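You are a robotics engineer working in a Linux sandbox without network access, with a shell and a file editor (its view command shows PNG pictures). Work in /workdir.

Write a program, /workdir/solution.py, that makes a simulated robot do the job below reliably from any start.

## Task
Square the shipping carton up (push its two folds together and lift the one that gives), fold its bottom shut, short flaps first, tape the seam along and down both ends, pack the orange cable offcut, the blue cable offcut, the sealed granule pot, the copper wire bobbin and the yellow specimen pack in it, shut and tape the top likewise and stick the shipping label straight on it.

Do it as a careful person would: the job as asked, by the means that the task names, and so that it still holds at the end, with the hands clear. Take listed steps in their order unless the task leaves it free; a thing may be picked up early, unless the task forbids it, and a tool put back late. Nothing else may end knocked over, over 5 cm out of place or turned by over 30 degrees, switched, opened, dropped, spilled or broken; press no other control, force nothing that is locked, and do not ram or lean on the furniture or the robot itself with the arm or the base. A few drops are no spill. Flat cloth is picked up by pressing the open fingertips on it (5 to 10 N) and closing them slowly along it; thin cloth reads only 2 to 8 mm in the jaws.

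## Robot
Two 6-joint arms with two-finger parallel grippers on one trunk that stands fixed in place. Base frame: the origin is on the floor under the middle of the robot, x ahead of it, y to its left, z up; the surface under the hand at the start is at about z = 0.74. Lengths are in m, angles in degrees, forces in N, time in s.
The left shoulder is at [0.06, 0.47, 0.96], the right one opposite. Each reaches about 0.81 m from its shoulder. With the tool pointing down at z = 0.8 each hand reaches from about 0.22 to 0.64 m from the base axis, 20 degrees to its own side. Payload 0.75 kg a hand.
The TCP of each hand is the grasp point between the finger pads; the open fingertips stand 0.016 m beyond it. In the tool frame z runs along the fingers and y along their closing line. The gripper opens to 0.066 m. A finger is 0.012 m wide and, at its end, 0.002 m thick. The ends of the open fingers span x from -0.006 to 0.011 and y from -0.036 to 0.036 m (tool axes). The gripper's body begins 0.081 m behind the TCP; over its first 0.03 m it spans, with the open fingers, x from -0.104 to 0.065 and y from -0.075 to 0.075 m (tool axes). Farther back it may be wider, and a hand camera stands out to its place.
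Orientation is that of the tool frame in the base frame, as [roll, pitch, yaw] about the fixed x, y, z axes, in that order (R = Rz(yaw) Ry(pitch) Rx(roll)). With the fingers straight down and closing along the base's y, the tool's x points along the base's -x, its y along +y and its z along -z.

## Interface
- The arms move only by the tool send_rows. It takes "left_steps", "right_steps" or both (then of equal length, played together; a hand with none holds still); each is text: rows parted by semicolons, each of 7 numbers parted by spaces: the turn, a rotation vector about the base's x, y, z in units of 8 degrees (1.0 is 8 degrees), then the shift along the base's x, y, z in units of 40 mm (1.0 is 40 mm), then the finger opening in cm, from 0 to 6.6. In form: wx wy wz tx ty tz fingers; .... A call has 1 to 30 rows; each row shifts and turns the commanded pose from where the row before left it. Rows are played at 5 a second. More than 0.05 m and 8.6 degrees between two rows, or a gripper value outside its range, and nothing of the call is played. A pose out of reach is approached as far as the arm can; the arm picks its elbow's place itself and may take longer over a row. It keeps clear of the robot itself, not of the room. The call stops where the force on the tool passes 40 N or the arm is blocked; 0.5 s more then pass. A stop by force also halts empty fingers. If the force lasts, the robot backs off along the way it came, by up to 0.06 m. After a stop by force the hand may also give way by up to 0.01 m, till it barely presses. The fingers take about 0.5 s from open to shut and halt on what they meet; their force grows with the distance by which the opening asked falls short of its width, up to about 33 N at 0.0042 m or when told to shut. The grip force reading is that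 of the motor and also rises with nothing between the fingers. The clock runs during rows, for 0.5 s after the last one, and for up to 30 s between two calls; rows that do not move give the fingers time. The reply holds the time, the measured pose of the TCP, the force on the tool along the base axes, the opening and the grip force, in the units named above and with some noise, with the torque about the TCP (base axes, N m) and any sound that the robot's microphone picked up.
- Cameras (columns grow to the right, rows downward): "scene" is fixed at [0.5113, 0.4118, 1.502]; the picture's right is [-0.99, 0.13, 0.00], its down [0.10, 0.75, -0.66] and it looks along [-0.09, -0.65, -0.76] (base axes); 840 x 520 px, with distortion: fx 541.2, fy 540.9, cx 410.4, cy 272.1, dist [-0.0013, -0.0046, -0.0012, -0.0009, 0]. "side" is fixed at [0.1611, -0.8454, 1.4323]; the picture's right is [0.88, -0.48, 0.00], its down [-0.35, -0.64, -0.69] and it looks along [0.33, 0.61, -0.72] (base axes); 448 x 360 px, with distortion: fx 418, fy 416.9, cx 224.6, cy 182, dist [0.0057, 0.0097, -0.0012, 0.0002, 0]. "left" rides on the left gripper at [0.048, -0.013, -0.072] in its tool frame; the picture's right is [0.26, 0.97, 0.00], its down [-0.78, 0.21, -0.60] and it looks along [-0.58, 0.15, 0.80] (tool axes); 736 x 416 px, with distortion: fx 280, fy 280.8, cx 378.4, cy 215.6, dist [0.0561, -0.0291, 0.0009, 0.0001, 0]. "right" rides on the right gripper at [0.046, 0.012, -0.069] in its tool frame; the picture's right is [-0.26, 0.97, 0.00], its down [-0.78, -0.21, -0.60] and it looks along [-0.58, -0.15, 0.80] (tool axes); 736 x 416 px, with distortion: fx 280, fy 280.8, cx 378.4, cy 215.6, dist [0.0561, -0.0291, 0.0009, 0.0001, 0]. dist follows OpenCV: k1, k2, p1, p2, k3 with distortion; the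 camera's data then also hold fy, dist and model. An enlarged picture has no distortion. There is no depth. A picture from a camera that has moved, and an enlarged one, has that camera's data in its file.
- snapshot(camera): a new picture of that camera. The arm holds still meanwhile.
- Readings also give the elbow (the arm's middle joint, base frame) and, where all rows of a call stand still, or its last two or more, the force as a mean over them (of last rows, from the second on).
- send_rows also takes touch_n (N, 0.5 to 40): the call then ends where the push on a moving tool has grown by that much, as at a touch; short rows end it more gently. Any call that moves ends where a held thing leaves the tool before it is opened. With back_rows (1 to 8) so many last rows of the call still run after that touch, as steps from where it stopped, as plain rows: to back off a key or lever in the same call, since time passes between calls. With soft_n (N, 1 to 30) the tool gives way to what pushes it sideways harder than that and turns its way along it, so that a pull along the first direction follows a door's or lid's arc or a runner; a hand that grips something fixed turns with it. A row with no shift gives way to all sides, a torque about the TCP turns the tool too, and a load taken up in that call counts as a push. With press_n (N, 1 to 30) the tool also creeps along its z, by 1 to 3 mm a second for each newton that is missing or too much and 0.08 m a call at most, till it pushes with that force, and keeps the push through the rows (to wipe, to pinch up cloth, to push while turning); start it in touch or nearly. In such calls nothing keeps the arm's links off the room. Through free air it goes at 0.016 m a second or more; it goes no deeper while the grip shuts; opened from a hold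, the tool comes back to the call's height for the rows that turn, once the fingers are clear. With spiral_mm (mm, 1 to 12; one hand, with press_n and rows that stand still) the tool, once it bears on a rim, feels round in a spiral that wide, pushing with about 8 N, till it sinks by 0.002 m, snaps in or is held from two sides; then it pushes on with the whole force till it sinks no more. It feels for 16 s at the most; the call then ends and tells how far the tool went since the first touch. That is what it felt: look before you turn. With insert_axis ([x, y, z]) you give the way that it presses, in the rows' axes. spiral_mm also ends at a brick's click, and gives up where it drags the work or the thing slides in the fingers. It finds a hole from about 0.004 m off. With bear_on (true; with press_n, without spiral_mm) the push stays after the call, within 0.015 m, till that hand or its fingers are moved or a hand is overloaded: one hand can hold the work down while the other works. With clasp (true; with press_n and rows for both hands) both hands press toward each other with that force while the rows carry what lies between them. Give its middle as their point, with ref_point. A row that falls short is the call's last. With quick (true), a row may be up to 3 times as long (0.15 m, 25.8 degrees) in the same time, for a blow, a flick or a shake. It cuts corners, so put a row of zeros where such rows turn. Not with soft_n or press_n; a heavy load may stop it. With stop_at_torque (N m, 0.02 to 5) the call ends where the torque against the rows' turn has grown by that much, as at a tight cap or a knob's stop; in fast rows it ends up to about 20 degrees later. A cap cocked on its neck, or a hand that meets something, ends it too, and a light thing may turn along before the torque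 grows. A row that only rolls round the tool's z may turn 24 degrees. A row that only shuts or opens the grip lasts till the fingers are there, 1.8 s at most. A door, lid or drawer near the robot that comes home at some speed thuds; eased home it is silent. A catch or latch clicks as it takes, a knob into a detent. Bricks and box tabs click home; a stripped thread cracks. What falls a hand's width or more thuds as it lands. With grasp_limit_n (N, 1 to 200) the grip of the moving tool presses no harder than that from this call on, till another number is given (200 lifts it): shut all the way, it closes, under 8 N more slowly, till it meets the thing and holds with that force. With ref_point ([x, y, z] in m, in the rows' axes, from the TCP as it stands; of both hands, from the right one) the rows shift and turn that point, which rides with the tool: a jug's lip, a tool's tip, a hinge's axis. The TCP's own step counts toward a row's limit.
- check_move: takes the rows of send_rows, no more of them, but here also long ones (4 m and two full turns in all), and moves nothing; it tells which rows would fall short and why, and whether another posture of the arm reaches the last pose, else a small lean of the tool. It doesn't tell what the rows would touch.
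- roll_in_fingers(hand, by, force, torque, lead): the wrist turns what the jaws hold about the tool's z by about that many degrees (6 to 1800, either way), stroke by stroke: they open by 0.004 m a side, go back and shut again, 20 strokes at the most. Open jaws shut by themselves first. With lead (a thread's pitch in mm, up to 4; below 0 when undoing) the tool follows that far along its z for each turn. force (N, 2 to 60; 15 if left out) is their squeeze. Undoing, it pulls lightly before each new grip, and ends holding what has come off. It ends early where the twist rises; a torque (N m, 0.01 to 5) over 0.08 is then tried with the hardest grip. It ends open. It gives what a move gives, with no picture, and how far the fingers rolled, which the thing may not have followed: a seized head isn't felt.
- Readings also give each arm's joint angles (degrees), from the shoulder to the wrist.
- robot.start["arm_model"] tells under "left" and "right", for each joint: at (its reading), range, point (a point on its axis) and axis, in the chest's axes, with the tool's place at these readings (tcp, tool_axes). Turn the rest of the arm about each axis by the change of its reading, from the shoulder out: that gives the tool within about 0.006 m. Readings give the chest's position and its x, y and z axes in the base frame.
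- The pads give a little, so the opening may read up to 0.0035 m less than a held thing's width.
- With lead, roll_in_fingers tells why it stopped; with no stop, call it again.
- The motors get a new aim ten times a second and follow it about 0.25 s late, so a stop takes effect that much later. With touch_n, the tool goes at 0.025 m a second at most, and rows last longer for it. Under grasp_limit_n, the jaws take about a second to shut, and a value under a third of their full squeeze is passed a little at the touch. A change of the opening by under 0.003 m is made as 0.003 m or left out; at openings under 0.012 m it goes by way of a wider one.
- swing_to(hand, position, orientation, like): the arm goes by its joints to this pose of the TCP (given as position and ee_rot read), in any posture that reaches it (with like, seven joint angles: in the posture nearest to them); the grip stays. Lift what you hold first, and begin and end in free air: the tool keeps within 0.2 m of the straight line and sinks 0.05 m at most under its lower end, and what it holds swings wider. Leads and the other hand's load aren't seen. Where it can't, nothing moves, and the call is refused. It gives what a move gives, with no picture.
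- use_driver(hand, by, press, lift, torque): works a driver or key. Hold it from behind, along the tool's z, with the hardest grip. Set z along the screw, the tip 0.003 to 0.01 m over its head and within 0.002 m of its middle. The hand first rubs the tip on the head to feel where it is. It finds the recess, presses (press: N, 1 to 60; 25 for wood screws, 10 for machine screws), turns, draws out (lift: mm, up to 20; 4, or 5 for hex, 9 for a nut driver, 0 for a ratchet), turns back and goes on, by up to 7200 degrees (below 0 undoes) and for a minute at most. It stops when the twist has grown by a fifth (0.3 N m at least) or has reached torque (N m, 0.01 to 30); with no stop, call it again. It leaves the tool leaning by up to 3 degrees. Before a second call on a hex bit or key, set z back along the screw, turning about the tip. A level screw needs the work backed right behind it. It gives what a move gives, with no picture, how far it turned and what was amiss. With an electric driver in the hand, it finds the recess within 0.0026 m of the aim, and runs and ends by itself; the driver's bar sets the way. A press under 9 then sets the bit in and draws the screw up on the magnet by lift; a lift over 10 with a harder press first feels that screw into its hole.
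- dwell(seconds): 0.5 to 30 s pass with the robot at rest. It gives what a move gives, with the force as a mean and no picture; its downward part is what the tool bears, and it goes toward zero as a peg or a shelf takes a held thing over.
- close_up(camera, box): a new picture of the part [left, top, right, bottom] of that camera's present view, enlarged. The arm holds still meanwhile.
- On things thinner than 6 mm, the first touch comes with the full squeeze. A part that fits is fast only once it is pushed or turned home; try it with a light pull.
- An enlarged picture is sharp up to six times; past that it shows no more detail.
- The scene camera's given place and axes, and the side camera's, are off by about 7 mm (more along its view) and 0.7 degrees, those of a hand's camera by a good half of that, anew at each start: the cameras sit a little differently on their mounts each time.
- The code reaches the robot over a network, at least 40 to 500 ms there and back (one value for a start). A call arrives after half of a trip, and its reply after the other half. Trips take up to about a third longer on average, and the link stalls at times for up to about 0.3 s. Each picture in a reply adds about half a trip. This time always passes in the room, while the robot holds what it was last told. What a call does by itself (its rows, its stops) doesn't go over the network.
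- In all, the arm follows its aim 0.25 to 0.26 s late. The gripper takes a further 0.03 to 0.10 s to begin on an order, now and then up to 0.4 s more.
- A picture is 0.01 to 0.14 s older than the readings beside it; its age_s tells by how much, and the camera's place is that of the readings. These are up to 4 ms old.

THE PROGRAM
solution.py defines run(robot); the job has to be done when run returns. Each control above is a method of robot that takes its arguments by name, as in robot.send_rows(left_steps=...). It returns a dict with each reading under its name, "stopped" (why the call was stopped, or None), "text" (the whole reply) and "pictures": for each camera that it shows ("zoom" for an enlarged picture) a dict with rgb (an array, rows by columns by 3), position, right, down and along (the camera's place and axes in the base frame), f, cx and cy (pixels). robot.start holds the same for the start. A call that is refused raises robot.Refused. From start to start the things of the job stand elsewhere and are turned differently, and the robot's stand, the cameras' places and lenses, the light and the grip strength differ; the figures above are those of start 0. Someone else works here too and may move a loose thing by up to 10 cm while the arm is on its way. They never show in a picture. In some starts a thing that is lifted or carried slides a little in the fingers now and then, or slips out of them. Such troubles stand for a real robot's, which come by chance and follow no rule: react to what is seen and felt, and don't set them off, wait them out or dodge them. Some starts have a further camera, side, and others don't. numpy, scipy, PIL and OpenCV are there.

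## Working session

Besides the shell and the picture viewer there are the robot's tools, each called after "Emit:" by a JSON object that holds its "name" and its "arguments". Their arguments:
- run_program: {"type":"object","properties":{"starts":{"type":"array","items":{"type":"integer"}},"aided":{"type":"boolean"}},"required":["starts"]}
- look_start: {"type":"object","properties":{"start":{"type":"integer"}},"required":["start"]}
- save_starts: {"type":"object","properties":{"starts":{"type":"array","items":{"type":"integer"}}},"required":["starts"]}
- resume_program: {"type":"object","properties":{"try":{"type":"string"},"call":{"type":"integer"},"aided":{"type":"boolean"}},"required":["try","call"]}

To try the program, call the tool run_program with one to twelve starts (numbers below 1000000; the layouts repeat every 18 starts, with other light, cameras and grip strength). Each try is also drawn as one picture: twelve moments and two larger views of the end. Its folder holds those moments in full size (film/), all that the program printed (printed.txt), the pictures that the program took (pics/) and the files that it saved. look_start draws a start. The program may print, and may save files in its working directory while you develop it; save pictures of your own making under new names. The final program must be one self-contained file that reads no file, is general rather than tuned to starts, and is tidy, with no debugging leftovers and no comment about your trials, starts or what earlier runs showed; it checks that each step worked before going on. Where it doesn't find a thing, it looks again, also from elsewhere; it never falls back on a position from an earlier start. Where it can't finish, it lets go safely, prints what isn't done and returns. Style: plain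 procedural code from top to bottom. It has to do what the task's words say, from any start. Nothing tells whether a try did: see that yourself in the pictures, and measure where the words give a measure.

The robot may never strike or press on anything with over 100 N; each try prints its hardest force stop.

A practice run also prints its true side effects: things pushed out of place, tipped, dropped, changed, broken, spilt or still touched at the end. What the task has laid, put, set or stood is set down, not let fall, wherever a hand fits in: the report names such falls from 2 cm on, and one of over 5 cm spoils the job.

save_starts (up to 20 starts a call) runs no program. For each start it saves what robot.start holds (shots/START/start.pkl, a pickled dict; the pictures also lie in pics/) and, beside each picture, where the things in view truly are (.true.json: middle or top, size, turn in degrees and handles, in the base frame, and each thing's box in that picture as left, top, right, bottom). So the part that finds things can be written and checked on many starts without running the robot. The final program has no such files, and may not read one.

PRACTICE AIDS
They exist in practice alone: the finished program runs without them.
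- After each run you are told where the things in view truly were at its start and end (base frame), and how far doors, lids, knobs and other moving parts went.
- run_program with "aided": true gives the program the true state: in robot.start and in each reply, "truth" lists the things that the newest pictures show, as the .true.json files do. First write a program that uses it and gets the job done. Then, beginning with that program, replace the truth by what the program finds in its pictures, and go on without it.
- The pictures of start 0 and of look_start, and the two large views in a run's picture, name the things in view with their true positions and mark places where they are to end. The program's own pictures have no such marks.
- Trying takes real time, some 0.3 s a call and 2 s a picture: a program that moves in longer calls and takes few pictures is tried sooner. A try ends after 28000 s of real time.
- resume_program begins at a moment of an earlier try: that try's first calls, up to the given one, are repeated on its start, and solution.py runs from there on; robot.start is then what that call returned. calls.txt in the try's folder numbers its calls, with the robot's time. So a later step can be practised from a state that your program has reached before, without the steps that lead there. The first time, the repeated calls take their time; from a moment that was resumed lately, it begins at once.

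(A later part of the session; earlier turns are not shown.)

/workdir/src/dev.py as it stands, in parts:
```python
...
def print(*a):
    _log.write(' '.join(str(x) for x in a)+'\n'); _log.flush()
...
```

Emit:
{"name": "run_program", "arguments": {"starts": [18,21,31], "aided": true}}

```text
start 18: the program ran to its end; ended at 395 s after 180 calls; force stops 1, the hardest at 47 N; side effects: none; picture: runs/048_start18/film.png
truly, at the start (base frame, m): shipping carton middle [0.481, -0.288, 0.742], turned -113.0 degrees; orange cable offcut middle [0.377, -0.091, 0.754], turned 2.0 degrees; shipping carton inside top [0.44, -0.271, 0.828], turned -113.0 degrees; blue cable offcut middle [0.392, -0.041, 0.752], turned 3.0 degrees; sealed granule pot middle [0.384, 0.129, 0.76], turned 117.0 degrees; copper wire bobbin middle [0.349, 0.033, 0.758], turned -153.0 degrees; yellow specimen pack middle [0.56, 0.094, 0.754], turned -129.0 degrees; shipping label middle [0.56, -0.05, 0.815], turned -90.0 degrees; shipping carton front bottom flap middle [0.395, -0.252, 0.742], turned to 0.0 degrees (shut 90.0, open 0.0); shipping carton left bottom flap middle [0.412, -0.221, 0.749], turned to 0.0 degrees (shut 90.0, open 0.0); shipping carton back bottom flap middle [0.329, -0.409, 0.752], turned to 0.0 degrees (shut 90.0, open 0.0); shipping carton left wall middle [0.495, -0.256, 0.749], turned to 2.0 degrees (shut 90.0, open 0.0); shipping carton back wall middle [0.415, -0.445, 0.752], turned to 178.0 degrees (shut 90.0, open 0.0); shipping carton right bottom flap middle [0.319, -0.442, 0.745], turned to -0.0 degrees (shut 90.0, open 0.0); shipping carton right wall middle [0.402, -0.477, 0.745], turned to 2.0 degrees (shut 90.0, open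 0.0); shipping carton front top flap middle [0.568, -0.325, 0.742], turned to 0.0 degrees (shut 90.0, open 0.0)
truly, at the end (base frame, m): shipping carton middle [0.362, -0.177, 0.876], turned -92.0 degrees; orange cable offcut middle [0.504, 0.208, 0.754], turned 32.0 degrees; shipping carton inside top [0.449, -0.181, 0.921], turned -92.0 degrees; blue cable offcut middle [0.349, 0.202, 0.752], turned -146.0 degrees; sealed granule pot middle [0.384, 0.129, 0.76], turned 117.0 degrees; copper wire bobbin middle [0.364, 0.285, 0.758], turned -153.0 degrees; yellow specimen pack middle [0.56, 0.097, 0.754], turned -126.0 degrees; shipping label middle [0.563, -0.001, 0.815], turned -109.0 degrees; shipping carton front bottom flap middle [0.363, -0.177, 0.97], turned to 0.2 degrees (shut 90.0, open 0.0); shipping carton left bottom flap middle [0.454, -0.057, 0.966], turned to 1.2 degrees (shut 90.0, open 0.0); shipping carton right bottom flap middle [0.444, -0.299, 0.966], turned to 1.1 degrees (shut 90.0, open 0.0); shipping carton left wall middle [0.454, -0.056, 0.876], turned to 91.7 degrees (shut 90.0, open 0.0); shipping carton right wall middle [0.444, -0.3, 0.876], turned to 91.7 degrees (shut 90.0, open 0.0); shipping carton front top flap middle [0.363, -0.177, 0.783], turned to 1.3 degrees (shut 90.0, open 0.0); shipping carton back bottom flap middle [0.536, -0.179, 0.97], turned to 0.0 degrees (shut 90.0, open 0.0); shipping carton left top flap middle [0.454, -0.057, 0.787], turned to 1.3 degrees (shut 90.0, open 0.0)
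truly, parts that move: shipping carton front bottom flap turns from 90 (shut) to 0 (open) degrees: 0 at the start, 0 to 0.4 on the way, 0.2 at the end; shipping carton left bottom flap turns from 90 (shut) to 0 (open) degrees: 0 at the start, 0 to 1.2 on the way, 1.2 at the end; shipping carton back bottom flap turns from 90 (shut) to 0 (open) degrees: 0 at the start, 0 to 0 on the way, 0 at the end; shipping carton left wall turns from 90 (shut) to 0 (open) degrees: 2 at the start, 2 to 135 on the way, 91.7 at the end; shipping carton back wall turns from 90 (shut) to 0 (open) degrees: 178 at the start, 45 to 178 on the way, 88.3 at the end; shipping carton right bottom flap turns from 90 (shut) to 0 (open) degrees: -0 at the start, -0 to 1.5 on the way, 1.1 at the end; shipping carton right wall turns from 90 (shut) to 0 (open) degrees: 2 at the start, 2 to 135 on the way, 91.7 at the end; shipping carton front top flap turns from 90 (shut) to 0 (open) degrees: 0 at the start, 0 to 1.3 on the way, 1.3 at the end

start 21: the program ran to its end; ended at 327 s after 136 calls; force stops 1, the hardest at 46 N; side effects: none; picture: runs/048_start21/film.png
truly, at the start (base frame, m): shipping carton middle [0.362, -0.08, 0.742], turned -89.0 degrees; orange cable offcut middle [0.452, 0.087, 0.754], turned 176.0 degrees; shipping carton inside top [0.317, -0.08, 0.828], turned -89.0 degrees; blue cable offcut middle [0.359, 0.176, 0.752], turned 23.0 degrees; sealed granule pot middle [0.311, 0.283, 0.76], turned 16.0 degrees; copper wire bobbin middle [0.636, 0.252, 0.758], turned 179.0 degrees; yellow specimen pack middle [0.434, 0.341, 0.754], turned 131.0 degrees; shipping label middle [0.594, 0.145, 0.815], turned -104.0 degrees; shipping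 carton left wall middle [0.362, -0.045, 0.749], turned to 2.0 degrees (shut 90.0, open 0.0); shipping carton left bottom flap middle [0.272, -0.046, 0.749], turned to 0.0 degrees (shut 90.0, open 0.0); shipping carton left top flap middle [0.452, -0.044, 0.749], turned to 0.0 degrees (shut 90.0, open 0.0); shipping carton front bottom flap middle [0.268, -0.081, 0.742], turned to 0.0 degrees (shut 90.0, open 0.0); shipping carton front top flap middle [0.456, -0.079, 0.742], turned to 0.0 degrees (shut 90.0, open 0.0); shipping carton back wall middle [0.364, -0.25, 0.752], turned to 178.0 degrees (shut 90.0, open 0.0); shipping carton back bottom flap middle [0.27, -0.251, 0.752], turned to 0.0 degrees (shut 90.0, open 0.0); shipping carton back top flap middle [0.457, -0.249, 0.752], turned to 0.0 degrees (shut 90.0, open 0.0)
truly, at the end (base frame, m): shipping carton middle [0.332, -0.159, 0.876], turned -90.0 degrees; orange cable offcut middle [0.384, 0.409, 0.754], turned -154.0 degrees; shipping carton inside top [0.419, -0.158, 0.921], turned -90.0 degrees; blue cable offcut middle [0.359, 0.176, 0.752], turned 23.0 degrees; sealed granule pot middle [0.311, 0.283, 0.76], turned 16.0 degrees; copper wire bobbin middle [0.636, 0.252, 0.758], turned 179.0 degrees; yellow specimen pack middle [0.434, 0.341, 0.754], turned 131.0 degrees; shipping label middle [0.594, 0.145, 0.815], turned -104.0 degrees; shipping carton front bottom flap middle [0.332, -0.159, 0.97], turned to 0.1 degrees (shut 90.0, open 0.0); shipping carton left bottom flap middle [0.417, -0.024, 0.966], turned to 1.3 degrees (shut 90.0, open 0.0); shipping carton right bottom flap middle [0.419, -0.266, 0.966], turned to 1.3 degrees (shut 90.0, open 0.0); shipping carton left wall middle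 [0.417, -0.023, 0.876], turned to 98.7 degrees (shut 90.0, open 0.0); shipping carton right wall middle [0.419, -0.267, 0.876], turned to 98.7 degrees (shut 90.0, open 0.0); shipping carton back bottom flap middle [0.504, -0.132, 0.97], turned to 0.0 degrees (shut 90.0, open 0.0); shipping carton front top flap middle [0.332, -0.159, 0.783], turned to 0.2 degrees (shut 90.0, open 0.0); shipping carton left top flap middle [0.417, -0.023, 0.787], turned to -0.4 degrees (shut 90.0, open 0.0)
truly, parts that move: shipping carton left wall turns from 90 (shut) to 0 (open) degrees: 2 at the start, 2 to 135 on the way, 98.7 at the end; shipping carton left bottom flap turns from 90 (shut) to 0 (open) degrees: 0 at the start, 0 to 1.5 on the way, 1.3 at the end; shipping carton left top flap turns from 90 (shut) to 0 (open) degrees: 0 at the start, -0.4 to 0 on the way, -0.4 at the end; shipping carton front bottom flap turns from 90 (shut) to 0 (open) degrees: 0 at the start, 0 to 0.1 on the way, 0.1 at the end; shipping carton front top flap turns from 90 (shut) to 0 (open) degrees: 0 at the start, 0 to 0.2 on the way, 0.2 at the end; shipping carton back wall turns from 90 (shut) to 0 (open) degrees: 178 at the start, 45 to 178 on the way, 81.3 at the end; shipping carton back bottom flap turns from 90 (shut) to 0 (open) degrees: 0 at the start, 0 to 0 on the way, 0 at the end; shipping carton back top flap turns from 90 (shut) to 0 (open) degrees: 0 at the start, 0 to 0 on the way, 0 at the end

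start 31: the program ran to its end; ended at 340 s after 152 calls; force stops 1, the hardest at 40 N; side effects: none; picture: runs/048_start31/film.png
truly, at the start (base frame, m): shipping carton middle [0.252, -0.233, 0.742], turned -84.0 degrees; orange cable offcut middle [0.283, -0.049, 0.754], turned 163.0 degrees; shipping carton inside top [0.208, -0.237, 0.828], turned -84.0 degrees; blue cable offcut middle [0.274, 0.023, 0.752], turned -3.0 degrees; sealed granule pot middle [0.345, 0.084, 0.76], turned -93.0 degrees; copper wire bobbin middle [0.372, 0.156, 0.758], turned 124.0 degrees; yellow specimen pack middle [0.521, 0.168, 0.754], turned 126.0 degrees; shipping label middle [0.481, 0.005, 0.815], turned -105.0 degrees; label feeder middle [0.506, -0.001, 0.777], turned -105.0 degrees; shipping carton back top flap middle [0.362, -0.393, 0.752], turned to 0.0 degrees (shut 90.0, open 0.0); shipping carton back wall middle [0.269, -0.402, 0.752], turned to 178.0 degrees (shut 90.0, open 0.0); shipping carton right top flap middle [0.362, -0.428, 0.745], turned to -0.0 degrees (shut 90.0, open 0.0); shipping carton right wall middle [0.272, -0.437, 0.745], turned to 2.0 degrees (shut 90.0, open 0.0); shipping carton front top flap middle [0.346, -0.224, 0.742], turned to 0.0 degrees (shut 90.0, open 0.0); shipping carton left top flap middle [0.338, -0.189, 0.749], turned to 0.0 degrees (shut 90.0, open 0.0); leaflet middle [0.601, -0.331, 0.873], turned -88.0 degrees
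truly, at the end (base frame, m): shipping carton middle [0.305, -0.193, 0.876], turned -68.0 degrees; orange cable offcut middle [0.372, 0.231, 0.754], turned 163.0 degrees; shipping carton inside top [0.385, -0.161, 0.921], turned -68.0 degrees; blue cable offcut middle [0.37, 0.311, 0.752], turned -3.0 degrees; sealed granule pot middle [0.316, 0.032, 0.76], turned -104.0 degrees; copper wire bobbin middle [0.372, 0.156, 0.758], turned 124.0 degrees; yellow specimen pack middle [0.521, 0.168, 0.754], turned 126.0 degrees; shipping label middle [0.481, 0.005, 0.815], turned -105.0 degrees; shipping carton left bottom flap middle [0.34, -0.048, 0.966], turned to 1.2 degrees (shut 90.0, open 0.0); shipping carton right bottom flap middle [0.431, -0.274, 0.966], turned to -0.6 degrees (shut 90.0, open 0.0); shipping carton left wall middle [0.34, -0.048, 0.876], turned to 89.9 degrees (shut 90.0, open 0.0); shipping carton front bottom flap middle [0.305, -0.193, 0.97], turned to 0.2 degrees (shut 90.0, open 0.0); shipping carton back bottom flap middle [0.466, -0.128, 0.97], turned to -0.2 degrees (shut 90.0, open 0.0); shipping carton right wall middle [0.431, -0.273, 0.876], turned to 89.9 degrees (shut 90.0, open 0.0); shipping carton left top flap middle [0.34, -0.047, 0.787], turned to -0.1 degrees (shut 90.0, open 0.0); shipping carton back wall middle [0.466, -0.128, 0.876], turned to 90.1 degrees (shut 90.0, open 0.0)
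truly, parts that move: shipping carton back top flap turns from 90 (shut) to 0 (open) degrees: 0 at the start, 0 to 0 on the way, 0 at the end; shipping carton back wall turns from 90 (shut) to 0 (open) degrees: 178 at the start, 45 to 178 on the way, 90.1 at the end; shipping carton right top flap turns from 90 (shut) to 0 (open) degrees: -0 at the start, -0 to 0.1 on the way, 0.1 at the end; shipping carton right wall turns from 90 (shut) to 0 (open) degrees: 2 at the start, 2 to 135.1 on the way, 89.9 at the end; shipping carton front top flap turns from 90 (shut) to 0 (open) degrees: 0 at the start, -0.2 to 0 on the way, -0.2 at the end; shipping carton left top flap turns from 90 (shut) to 0 (open) degrees: 0 at the start, -0.1 to 0 on the way, -0.1 at the end; shipping carton right bottom flap turns from 90 (shut) to 0 (open) degrees: -0 at the start, -0.6 to 2.5 on the way, -0.6 at the end; shipping carton back bottom flap turns from 90 (shut) to 0 (open) degrees: 0 at the start, -0.2 to 0 on the way, -0.2 at the end
```

```bash
cd /workdir; for s in 18 21 31; do echo "== $s"; cut -c1-150 runs/048_start$s/log.txt; done
```

```text
== 18
  agree 99 97 99 98 93 99 61 99 78 99 98 94 137 149 73 62 170 85 40 119 120 124 122 35
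  SURVEY edge 0.262 side 0.348 fla(454 -363 -112) tap(381 -766 15) lab(566 -50 0) ora(385 -92 2) blu(400 -42 3) sea(391 127 -90) cop(356 31 26) yel(56
  FLAT 454 -363 -112.5 true 448 -366 -113.0
MARK survey t= 75.0
goal [  0.335  -0.3   -90.   ]
  [87] take left copper wir True tilt 0 gap 41.9
  set left 372 286 26 True
  [110] take left blue cable True tilt 14 gap 24.4
  set left 412 226 -146 True
  [143] take left orange cab True tilt 22 gap 26.2
  set left 512 206 32 True
MARK cleared t= 156.4
  FLAT 454 -363 -112.2 true 448 -366 -113.0
    touched right 426 -419 752 F 0 -1 4
  FLAT 345 -301 -113.8 true 339 -304 -114.0
    touched left 396 -136 753 F 2 -3 2
    touched right 318 -357 753 F -2 0 3
  FLAT 345 -298 -101.2 true 338 -300 -102.0
    touched left 362 -125 754 F 3 -7 -2
    touched right 327 -357 753 F -1 -2 2
  FLAT 345 -295 -98.0 true 339 -298 -99.0
    touched left 349 -126 753 F 4 -9 -2
    touched right 331 -356 753 F -1 -1 4
  FLAT 346 -296 -96.6 true 341 -299 -97.0
    touched left 344 -126 752 F 5 -11 -2
    touched right 334 -359 753 F 0 -1 3
  FLAT 346 -295 -95.0 true 339 -298 -96.0
    touched left 341 -128 752 F 4 -8 0
    touched right 333 -358 753 F -2 0 3
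MARK dragged t= 253.8
    touched left 336 -81 741 F 0 -2 1
    touched right 336 -515 745 F 0 0 4
[266.1] down l tip(336 -80 741) e(1 0 0) eR(0 0 0) F(-1 1 0) gap0.0
[266.1] down r tip(336 -515 745) e(2 -1 0) eR(0 0 0) F(0 0 4) gap12.5
[268.0] push l tip(342 -94 741) e(7 5 4) eR(-1 -1 0) F(-11 32 19) gap0.0
[268.0] push r tip(338 -507 746) e(3 -15 1) eR(-2 -1 -2) F(6 -25 -4) gap10.4
[271.5] 30 l tip(342 -95 741) e(7 4 4) eR(-1 -1 0) F(-7 23 16) gap0.0
[271.5] 30 r tip(340 -487 822) e(1 -10 1) eR(-1 -1 -1) F(6 -15 0) gap11.8
   T  C(345 -216 742) yaw-92 tilt0 W=29
[277.3] 80 l tip(342 -96 741) e(7 3 4) eR(-1 -1 0) F(-4 19 15) gap0.0
[277.3] 80 r tip(343 -366 907) e(5 -2 7) eR(0 -1 -1) F(9 -5 10) gap13.4
   T  C(345 -217 743) yaw-92 tilt1 W=82
[285.9] 136 r tip(345 -215 859) e(6 -1 9) eR(0 -1 -1) F(-7 -9 16) gap13.4
   T  C(342 -212 742) yaw-92 tilt0 W=135
   T  C(339 -229 742) yaw-90 tilt0 W=94
  BOX lying 344 -226 -92 1 0 0 0 0 agree 0.79
   T  C(339 -229 742) yaw-90 tilt0 W=91
MARK opened t= 325.7
[337.5] clasp l tip(361 -104 868) e(12 7 -2) eR(0 0 2) F(-8 26 9) gap65.1 q(50 53 86 128 63 -56)
[337.5] clasp r tip(343 -347 869) e(3 -8 -1) eR(0 0 -2) F(1 -21 -6) gap65.9 q(-18 37 133 72 94 -83)
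  STOP stopped in row 22 (right hand): F passed its limit at 47 N (the readings are from after the stop); the commanded pose is now the measured one
[349.3] carried l tip(431 -117 925) e(0 0 0) eR(0 0 0) F(-5 6 0) gap65.9 q(51 54 38 28 60 134)
[349.3] carried r tip(419 -342 915) e(0 0 0) eR(0 0 0) F(-1 0 -1) gap65.9 q(-1 8 117 45 64 61)
  BOX bottom up 418 -229 -115 8 0 0 2 0 agree 0.69
   T  C(326 -205 876) yaw-116 tilt90 W=98 lb=1 rb=1 ft=1
MARK stood t= 365.9
  STOP left hand out of reach, approached as far as the arm can: row 1 (row 1: joint 2 at its end (1 is at the shoulder); short by 0.006 m and 1.0 deg
  STOP left hand out of reach, approached as far as the arm can: row 1 (row 1: joint 2 at its end (1 is at the shoulder); short by 0.007 m and 1.0 deg
[372.3] clasp l tip(444 -58 871) e(0 0 0) eR(0 0 0) F(2 -1 3) gap65.8 q(42 69 16 38 86 -70)
[372.3] clasp r tip(355 -360 887) e(2 1 1) eR(0 0 0) F(-7 -1 2) gap65.9 q(-3 -6 142 55 47 -116)
  STOP left hand out of reach, approached as far as the arm can: row 1 (row 1: joint 2 at its end (1 is at the shoulder); short by 0.023 m and 1.0 deg
[373.2] carried l tip(443 -59 870) e(0 0 0) eR(0 0 0) F(0 2 4) gap65.8 q(43 69 16 38 86 -70)
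[373.2] carried r tip(360 -352 889) e(2 0 1) eR(0 0 0) F(-7 -1 2) gap65.9 q(-1 -6 141 56 46 -114)
  STOP right hand out of reach, approached as far as the arm can: row 7 (row 7: joint 5 at its end (1 is at the shoulder); short by 0.004 m and 1.0 de
FAILED atwork the carton was not found
== 21
  agree 99 98 97 94 91 71 96 98 96 94 96 92 114 103 125 67 146 61 69 126 100 206 158 60
  SURVEY edge 0.254 side 0.544 fla(363 -166 -89) tap(484 -520 0) lab(592 141 -13) ora(455 83 -3) blu(360 172 22) sea(313 279 -90) cop(634 247 -9) yel(
  FLAT 363 -166 -89.7 true 363 -165 -89.0
MARK survey t= 79.8
goal [  0.35  -0.28 -90.  ]
  [94] take left orange cab True tilt 0 gap 29.2
    touched left 382 407 746 F 0 0 7
  set left 384 406 26 True
MARK cleared t= 109.1
  FLAT 362 -166 -89.5 true 363 -165 -89.0
    touched right 362 -230 755 F -1 -1 2
  FLAT 347 -248 -78.8 true 350 -246 -78.0
    touched left 301 -80 750 F 5 -10 3
    touched right 357 -311 755 F -2 -2 2
  STOP left hand out of reach, approached as far as the arm can: row 6 (row 6: joint 2 at its end (1 is at the shoulder); short by 0.006 m and 0.0 deg
  FLAT 353 -270 -83.1 true 355 -269 -83.0
    touched left 313 -100 751 F 1 -3 1
    touched right 355 -336 755 F -1 0 3
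  FLAT 354 -278 -85.4 true 356 -277 -85.0
    touched left 325 -117 754 F -2 6 -1
    touched right 354 -341 755 F 0 -1 4
  FLAT 354 -277 -86.2 true 357 -276 -86.0
MARK dragged t= 176.7
    touched left 341 -59 741 F 1 -4 2
    touched right 370 -491 746 F 0 0 1
[190.0] down l tip(342 -58 741) e(3 -1 0) eR(0 0 0) F(-3 4 2) gap0.0
[190.0] down r tip(370 -491 746) e(3 -1 0) eR(0 -1 0) F(0 0 1) gap12.6
[192.0] push l tip(345 -71 741) e(5 4 4) eR(0 -1 0) F(-11 29 19) gap0.0
[192.0] push r tip(369 -485 746) e(3 -18 1) eR(-2 -2 -2) F(8 -22 -3) gap10.4
[195.6] 30 l tip(347 -73 741) e(6 2 4) eR(0 -1 0) F(-6 18 13) gap0.0
[195.6] 30 r tip(369 -466 822) e(2 -12 0) eR(-1 -1 -1) F(8 -14 -2) gap11.8
   T  C(355 -192 742) yaw-86 tilt0 W=29
[201.3] 80 l tip(347 -73 741) e(7 2 4) eR(0 -1 0) F(-5 18 15) gap0.0
[201.3] 80 r tip(364 -344 908) e(4 -1 7) eR(0 -1 -1) F(-2 -5 10) gap13.3
   T  C(356 -194 743) yaw-86 tilt1 W=83
[210.1] 136 r tip(357 -196 861) e(7 -4 10) eR(0 -2 -1) F(-8 -10 16) gap13.3
   T  C(356 -188 742) yaw-86 tilt0 W=135
   T  C(352 -204 742) yaw-85 tilt0 W=94
  BOX lying 350 -203 -86 1 0 1 0 0 agree 0.79
   T  C(352 -204 742) yaw-85 tilt0 W=91
MARK opened t= 250.5
[262.8] clasp l tip(349 -81 869) e(7 7 -1) eR(0 0 1) F(-9 27 9) gap65.1 q(50 47 98 143 63 -68)
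[262.8] clasp r tip(361 -327 869) e(3 -10 -1) eR(0 1 -2) F(6 -20 -6) gap65.9 q(-14 39 125 77 94 -72)
  STOP stopped in row 22 (right hand): F passed its limit at 46 N (the readings are from after the stop); the commanded pose is now the measured one
[274.7] carried l tip(414 -88 924) e(0 0 0) eR(0 0 0) F(-4 5 1) gap65.9 q(50 40 63 33 44 134)
[274.7] carried r tip(424 -318 917) e(0 0 0) eR(0 0 0) F(-3 0 -2) gap65.9 q(0 11 112 48 66 66)
  BOX bottom up 410 -205 -111 12 0 0 1 1 agree 0.83
   T  C(323 -191 876) yaw-111 tilt90 W=102 lb=1 rb=1
MARK stood t= 291.1
  STOP left hand out of reach, approached as far as the arm can: row 2 (row 2: joint 2 at its end (1 is at the shoulder); short by 0.035 m and 4.0 deg
  STOP left hand out of reach, approached as far as the arm can: row 2 (row 2: joint 2 at its end (1 is at the shoulder); short by 0.006 m and 0.0 deg
[298.2] clasp l tip(452 -64 883) e(0 0 0) eR(0 0 0) F(-2 2 3) gap65.9 q(42 70 12 40 84 -67)
[298.2] clasp r tip(362 -335 885) e(2 0 -1) eR(0 0 0) F(-7 -2 1) gap65.9 q(0 -3 138 60 45 -110)
  STOP left hand out of reach, approached as far as the arm can: row 1 (row 1: joint 2 at its end (1 is at the shoulder); short by 0.025 m and 2.0 deg
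[299.3] carried l tip(452 -66 883) e(0 0 0) eR(0 0 0) F(-2 1 1) gap65.9 q(42 70 12 40 83 -66)
[299.3] carried r tip(365 -324 888) e(0 -1 -2) eR(0 0 0) F(-6 -2 0) gap65.9 q(3 -3 138 60 43 -107)
FAILED atwork the carton was not found
== 31
  agree 99 98 99 97 79 97 0 96 91 96 73 99 124 138 78 88 177 73 0 71 85 91 141 71
  SURVEY edge 0.182 side 0.404 fla(265 -316 -84) lea(518 -308 0) tap(310 -660 -11) lab(482 3 -14) ora(284 -51 -17) blu(276 21 -2) sea(346 83 -90) cop(
  FLAT 265 -316 -84.8 true 261 -318 -84.0
MARK survey t= 73.8
goal [  0.32  -0.36 -90.  ]
  [86] take left blue cable True tilt 0 gap 23.2
    touched left 370 311 744 F 2 -2 7
  set left 372 310 -2 True
  [108] take left orange cab True tilt 0 gap 27.2
  set left 372 230 -17 True
MARK cleared t= 121.5
  FLAT 261 -316 -84.7 true 261 -318 -84.0
    touched right 266 -375 755 F -2 -1 9
  FLAT 324 -354 -84.5 true 321 -358 -85.0
  STOP left hand out of reach, approached as far as the arm can: row 14 (row 14: the arm would meet the robot's body; short by 0.003 m and 0.0 degrees
  STOP left hand out of reach, approached as far as the arm can: row 1 (row 1: the arm would meet the robot's body; short by 0.015 m and 1.0 degrees)
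    touched left 285 -179 758 F -4 11 3
    touched right 327 -415 754 F -2 -1 6
  STOP left hand out of reach, approached as far as the arm can: row 1 (row 1: the arm would meet the robot's body; short by 0.005 m and 0.0 degrees)
  FLAT 326 -354 -85.9 true 325 -358 -86.0
    touched left 295 -189 755 F -1 2 2
    touched right 326 -414 754 F -3 -1 6
  FLAT 330 -361 -87.2 true 328 -365 -87.0
    touched right 329 -422 754 F -2 1 4
  FLAT 330 -359 -87.8 true 328 -362 -88.0
    touched right 328 -421 754 F -3 -2 5
  FLAT 329 -357 -87.8 true 327 -361 -88.0
    touched right 328 -418 754 F -2 -2 5
MARK dragged t= 204.6
    touched left 312 -142 742 F -1 -1 1
    touched right 327 -574 753 F 0 -1 1
[216.2] down l tip(313 -141 742) e(1 -1 0) eR(0 0 0) F(-4 5 2) gap0.0
[216.2] down r tip(327 -574 753) e(0 0 0) eR(0 0 -1) F(0 -1 1) gap12.5
[218.2] push l tip(317 -157 742) e(5 1 4) eR(0 0 0) F(-10 33 19) gap0.0
[218.2] push r tip(326 -560 754) e(-1 -9 1) eR(-1 0 -1) F(5 -21 -1) gap14.3
[221.7] 30 l tip(317 -158 742) e(5 1 4) eR(0 0 0) F(-8 26 16) gap0.0
[221.7] 30 r tip(323 -539 831) e(-1 -9 2) eR(-1 0 0) F(6 -19 2) gap13.9
   T  C(326 -277 742) yaw-89 tilt0 W=29
[227.4] 80 l tip(317 -158 742) e(5 0 4) eR(-1 0 0) F(-6 22 14) gap0.0
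[227.4] 80 r tip(322 -416 917) e(2 1 9) eR(1 -1 -1) F(3 -7 19) gap11.6
   T  C(327 -278 743) yaw-88 tilt1 W=83
[236.2] 136 r tip(316 -266 871) e(2 1 13) eR(1 -1 -1) F(-5 -11 28) gap11.6
   T  C(327 -271 742) yaw-88 tilt0 W=135
   T  C(324 -290 742) yaw-88 tilt0 W=95
  BOX lying 325 -289 -88 4 0 0 0 0 agree 0.68
   T  C(324 -290 742) yaw-88 tilt0 W=92
MARK opened t= 277.0
[290.9] clasp l tip(336 -164 868) e(14 8 -2) eR(0 0 1) F(-7 33 9) gap65.0 q(59 56 80 140 50 -64)
[290.9] clasp r tip(331 -410 869) e(3 -9 -1) eR(0 0 -2) F(6 -25 -7) gap65.7 q(-30 39 125 64 100 -74)
  STOP left hand out of reach, approached as far as the arm can: row 14 (row 14: the arm is stretched; short by 0.033 m and 1.0 degrees)
[301.2] carried l tip(388 -172 944) e(0 0 0) eR(0 0 0) F(-2 5 2) gap65.5 q(59 64 14 18 64 148)
[301.2] carried r tip(394 -406 945) e(-1 -4 -5) eR(-1 1 0) F(-1 -4 -5) gap65.5 q(-13 6 112 41 80 64)
  STOP stopped in row 14 (right hand): F passed its limit at 40 N (the readings are from after the stop); the commanded pose is now the measured one
  BOX bottom up 378 -300 -98 0 0 0 0 -1 agree 0.68
   T  C(288 -283 876) yaw-99 tilt90 W=90 lb=1 rb=-1
MARK stood t= 318.3
  STOP left hand out of reach, approached as far as the arm can: row 2 (row 2: the arm is stretched; short by 0.01 m and 1.0 degrees)
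  STOP left hand out of reach, approached as far as the arm can: row 2 (row 2: joint 2 at its end (1 is at the shoulder); short by 0.006 m and 1.0 deg
[326.4] clasp l tip(397 -156 896) e(0 0 0) eR(0 0 0) F(-4 7 2) gap65.5 q(55 68 16 26 65 -48)
[326.4] clasp r tip(356 -439 882) e(-1 0 -4) eR(0 1 0) F(7 -3 -2) gap65.7 q(-21 5 129 46 67 -126)
  STOP left hand out of reach, approached as far as the arm can: row 1 (row 1: joint 2 at its end (1 is at the shoulder); short by 0.035 m and 3.0 deg
[327.5] carried l tip(397 -158 896) e(0 0 0) eR(0 0 0) F(1 -1 2) gap65.5 q(56 68 16 26 64 -48)
[327.5] carried r tip(360 -414 890) e(-1 0 -4) eR(0 1 -1) F(7 -4 -2) gap65.7 q(-16 3 129 47 65 -122)
  STOP right hand out of reach, approached as far as the arm can: row 7 (row 7: joint 5 at its end (1 is at the shoulder); short by 0.005 m and 0.0 de
  BOX bottom up 389 -165 -68 -2 3 -2 -3 0 agree 0.79
   T  C(305 -193 876) yaw-68 tilt90 W=90 lb=1 rb=-1
MARK atwork t= 339.9
```

```bash
cd /workdir && cat > dev/tr.py <<'EOF'
# track a thing's truth through the looks of a run
import sys,pickle,glob
L=pickle.load(open(glob.glob('/workdir/runs/'+sys.argv[1]+'*')[0]+'/looks.pkl','rb'))
for name in sys.argv[2:]:
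    last=None; o=name+': '
    for l in L:
        for t in l['reply'].get('truth',[]):
            if t['name'].startswith(name):
                k=(*[round(x*1e3) for x in t['centre']],round(t['yaw']))
                if last is None or max(abs(a-b) for a,b in zip(k,last))>2: o+='[%d %s] %s '%(l['reply']['time_s'],l['tag'],k); last=k
    print(o)
EOF
python3 dev/tr.py 048_start18 blue "shipping label" orange yellow; python3 dev/tr.py 048_start31 sealed
```

```text
blue: [5 survey] (392, -41, 752, 3) [133 move_item] (407, 231, 752, -147) [192 see_flat] (349, 202, 752, -146) 
shipping label: [5 survey] (560, -50, 815, -90) [383 see_carton] (563, -1, 815, -109) 
orange: [5 survey] (377, -91, 754, 2) [158 see_flat] (504, 208, 754, 32) 
yellow: [5 survey] (560, 94, 754, -129) [383 see_carton] (560, 97, 754, -126) 
sealed: [5 survey] (345, 84, 760, -93) [153 see_flat] (318, 1, 760, -97) [274 see_carton] (316, 32, 760, -104) 
```

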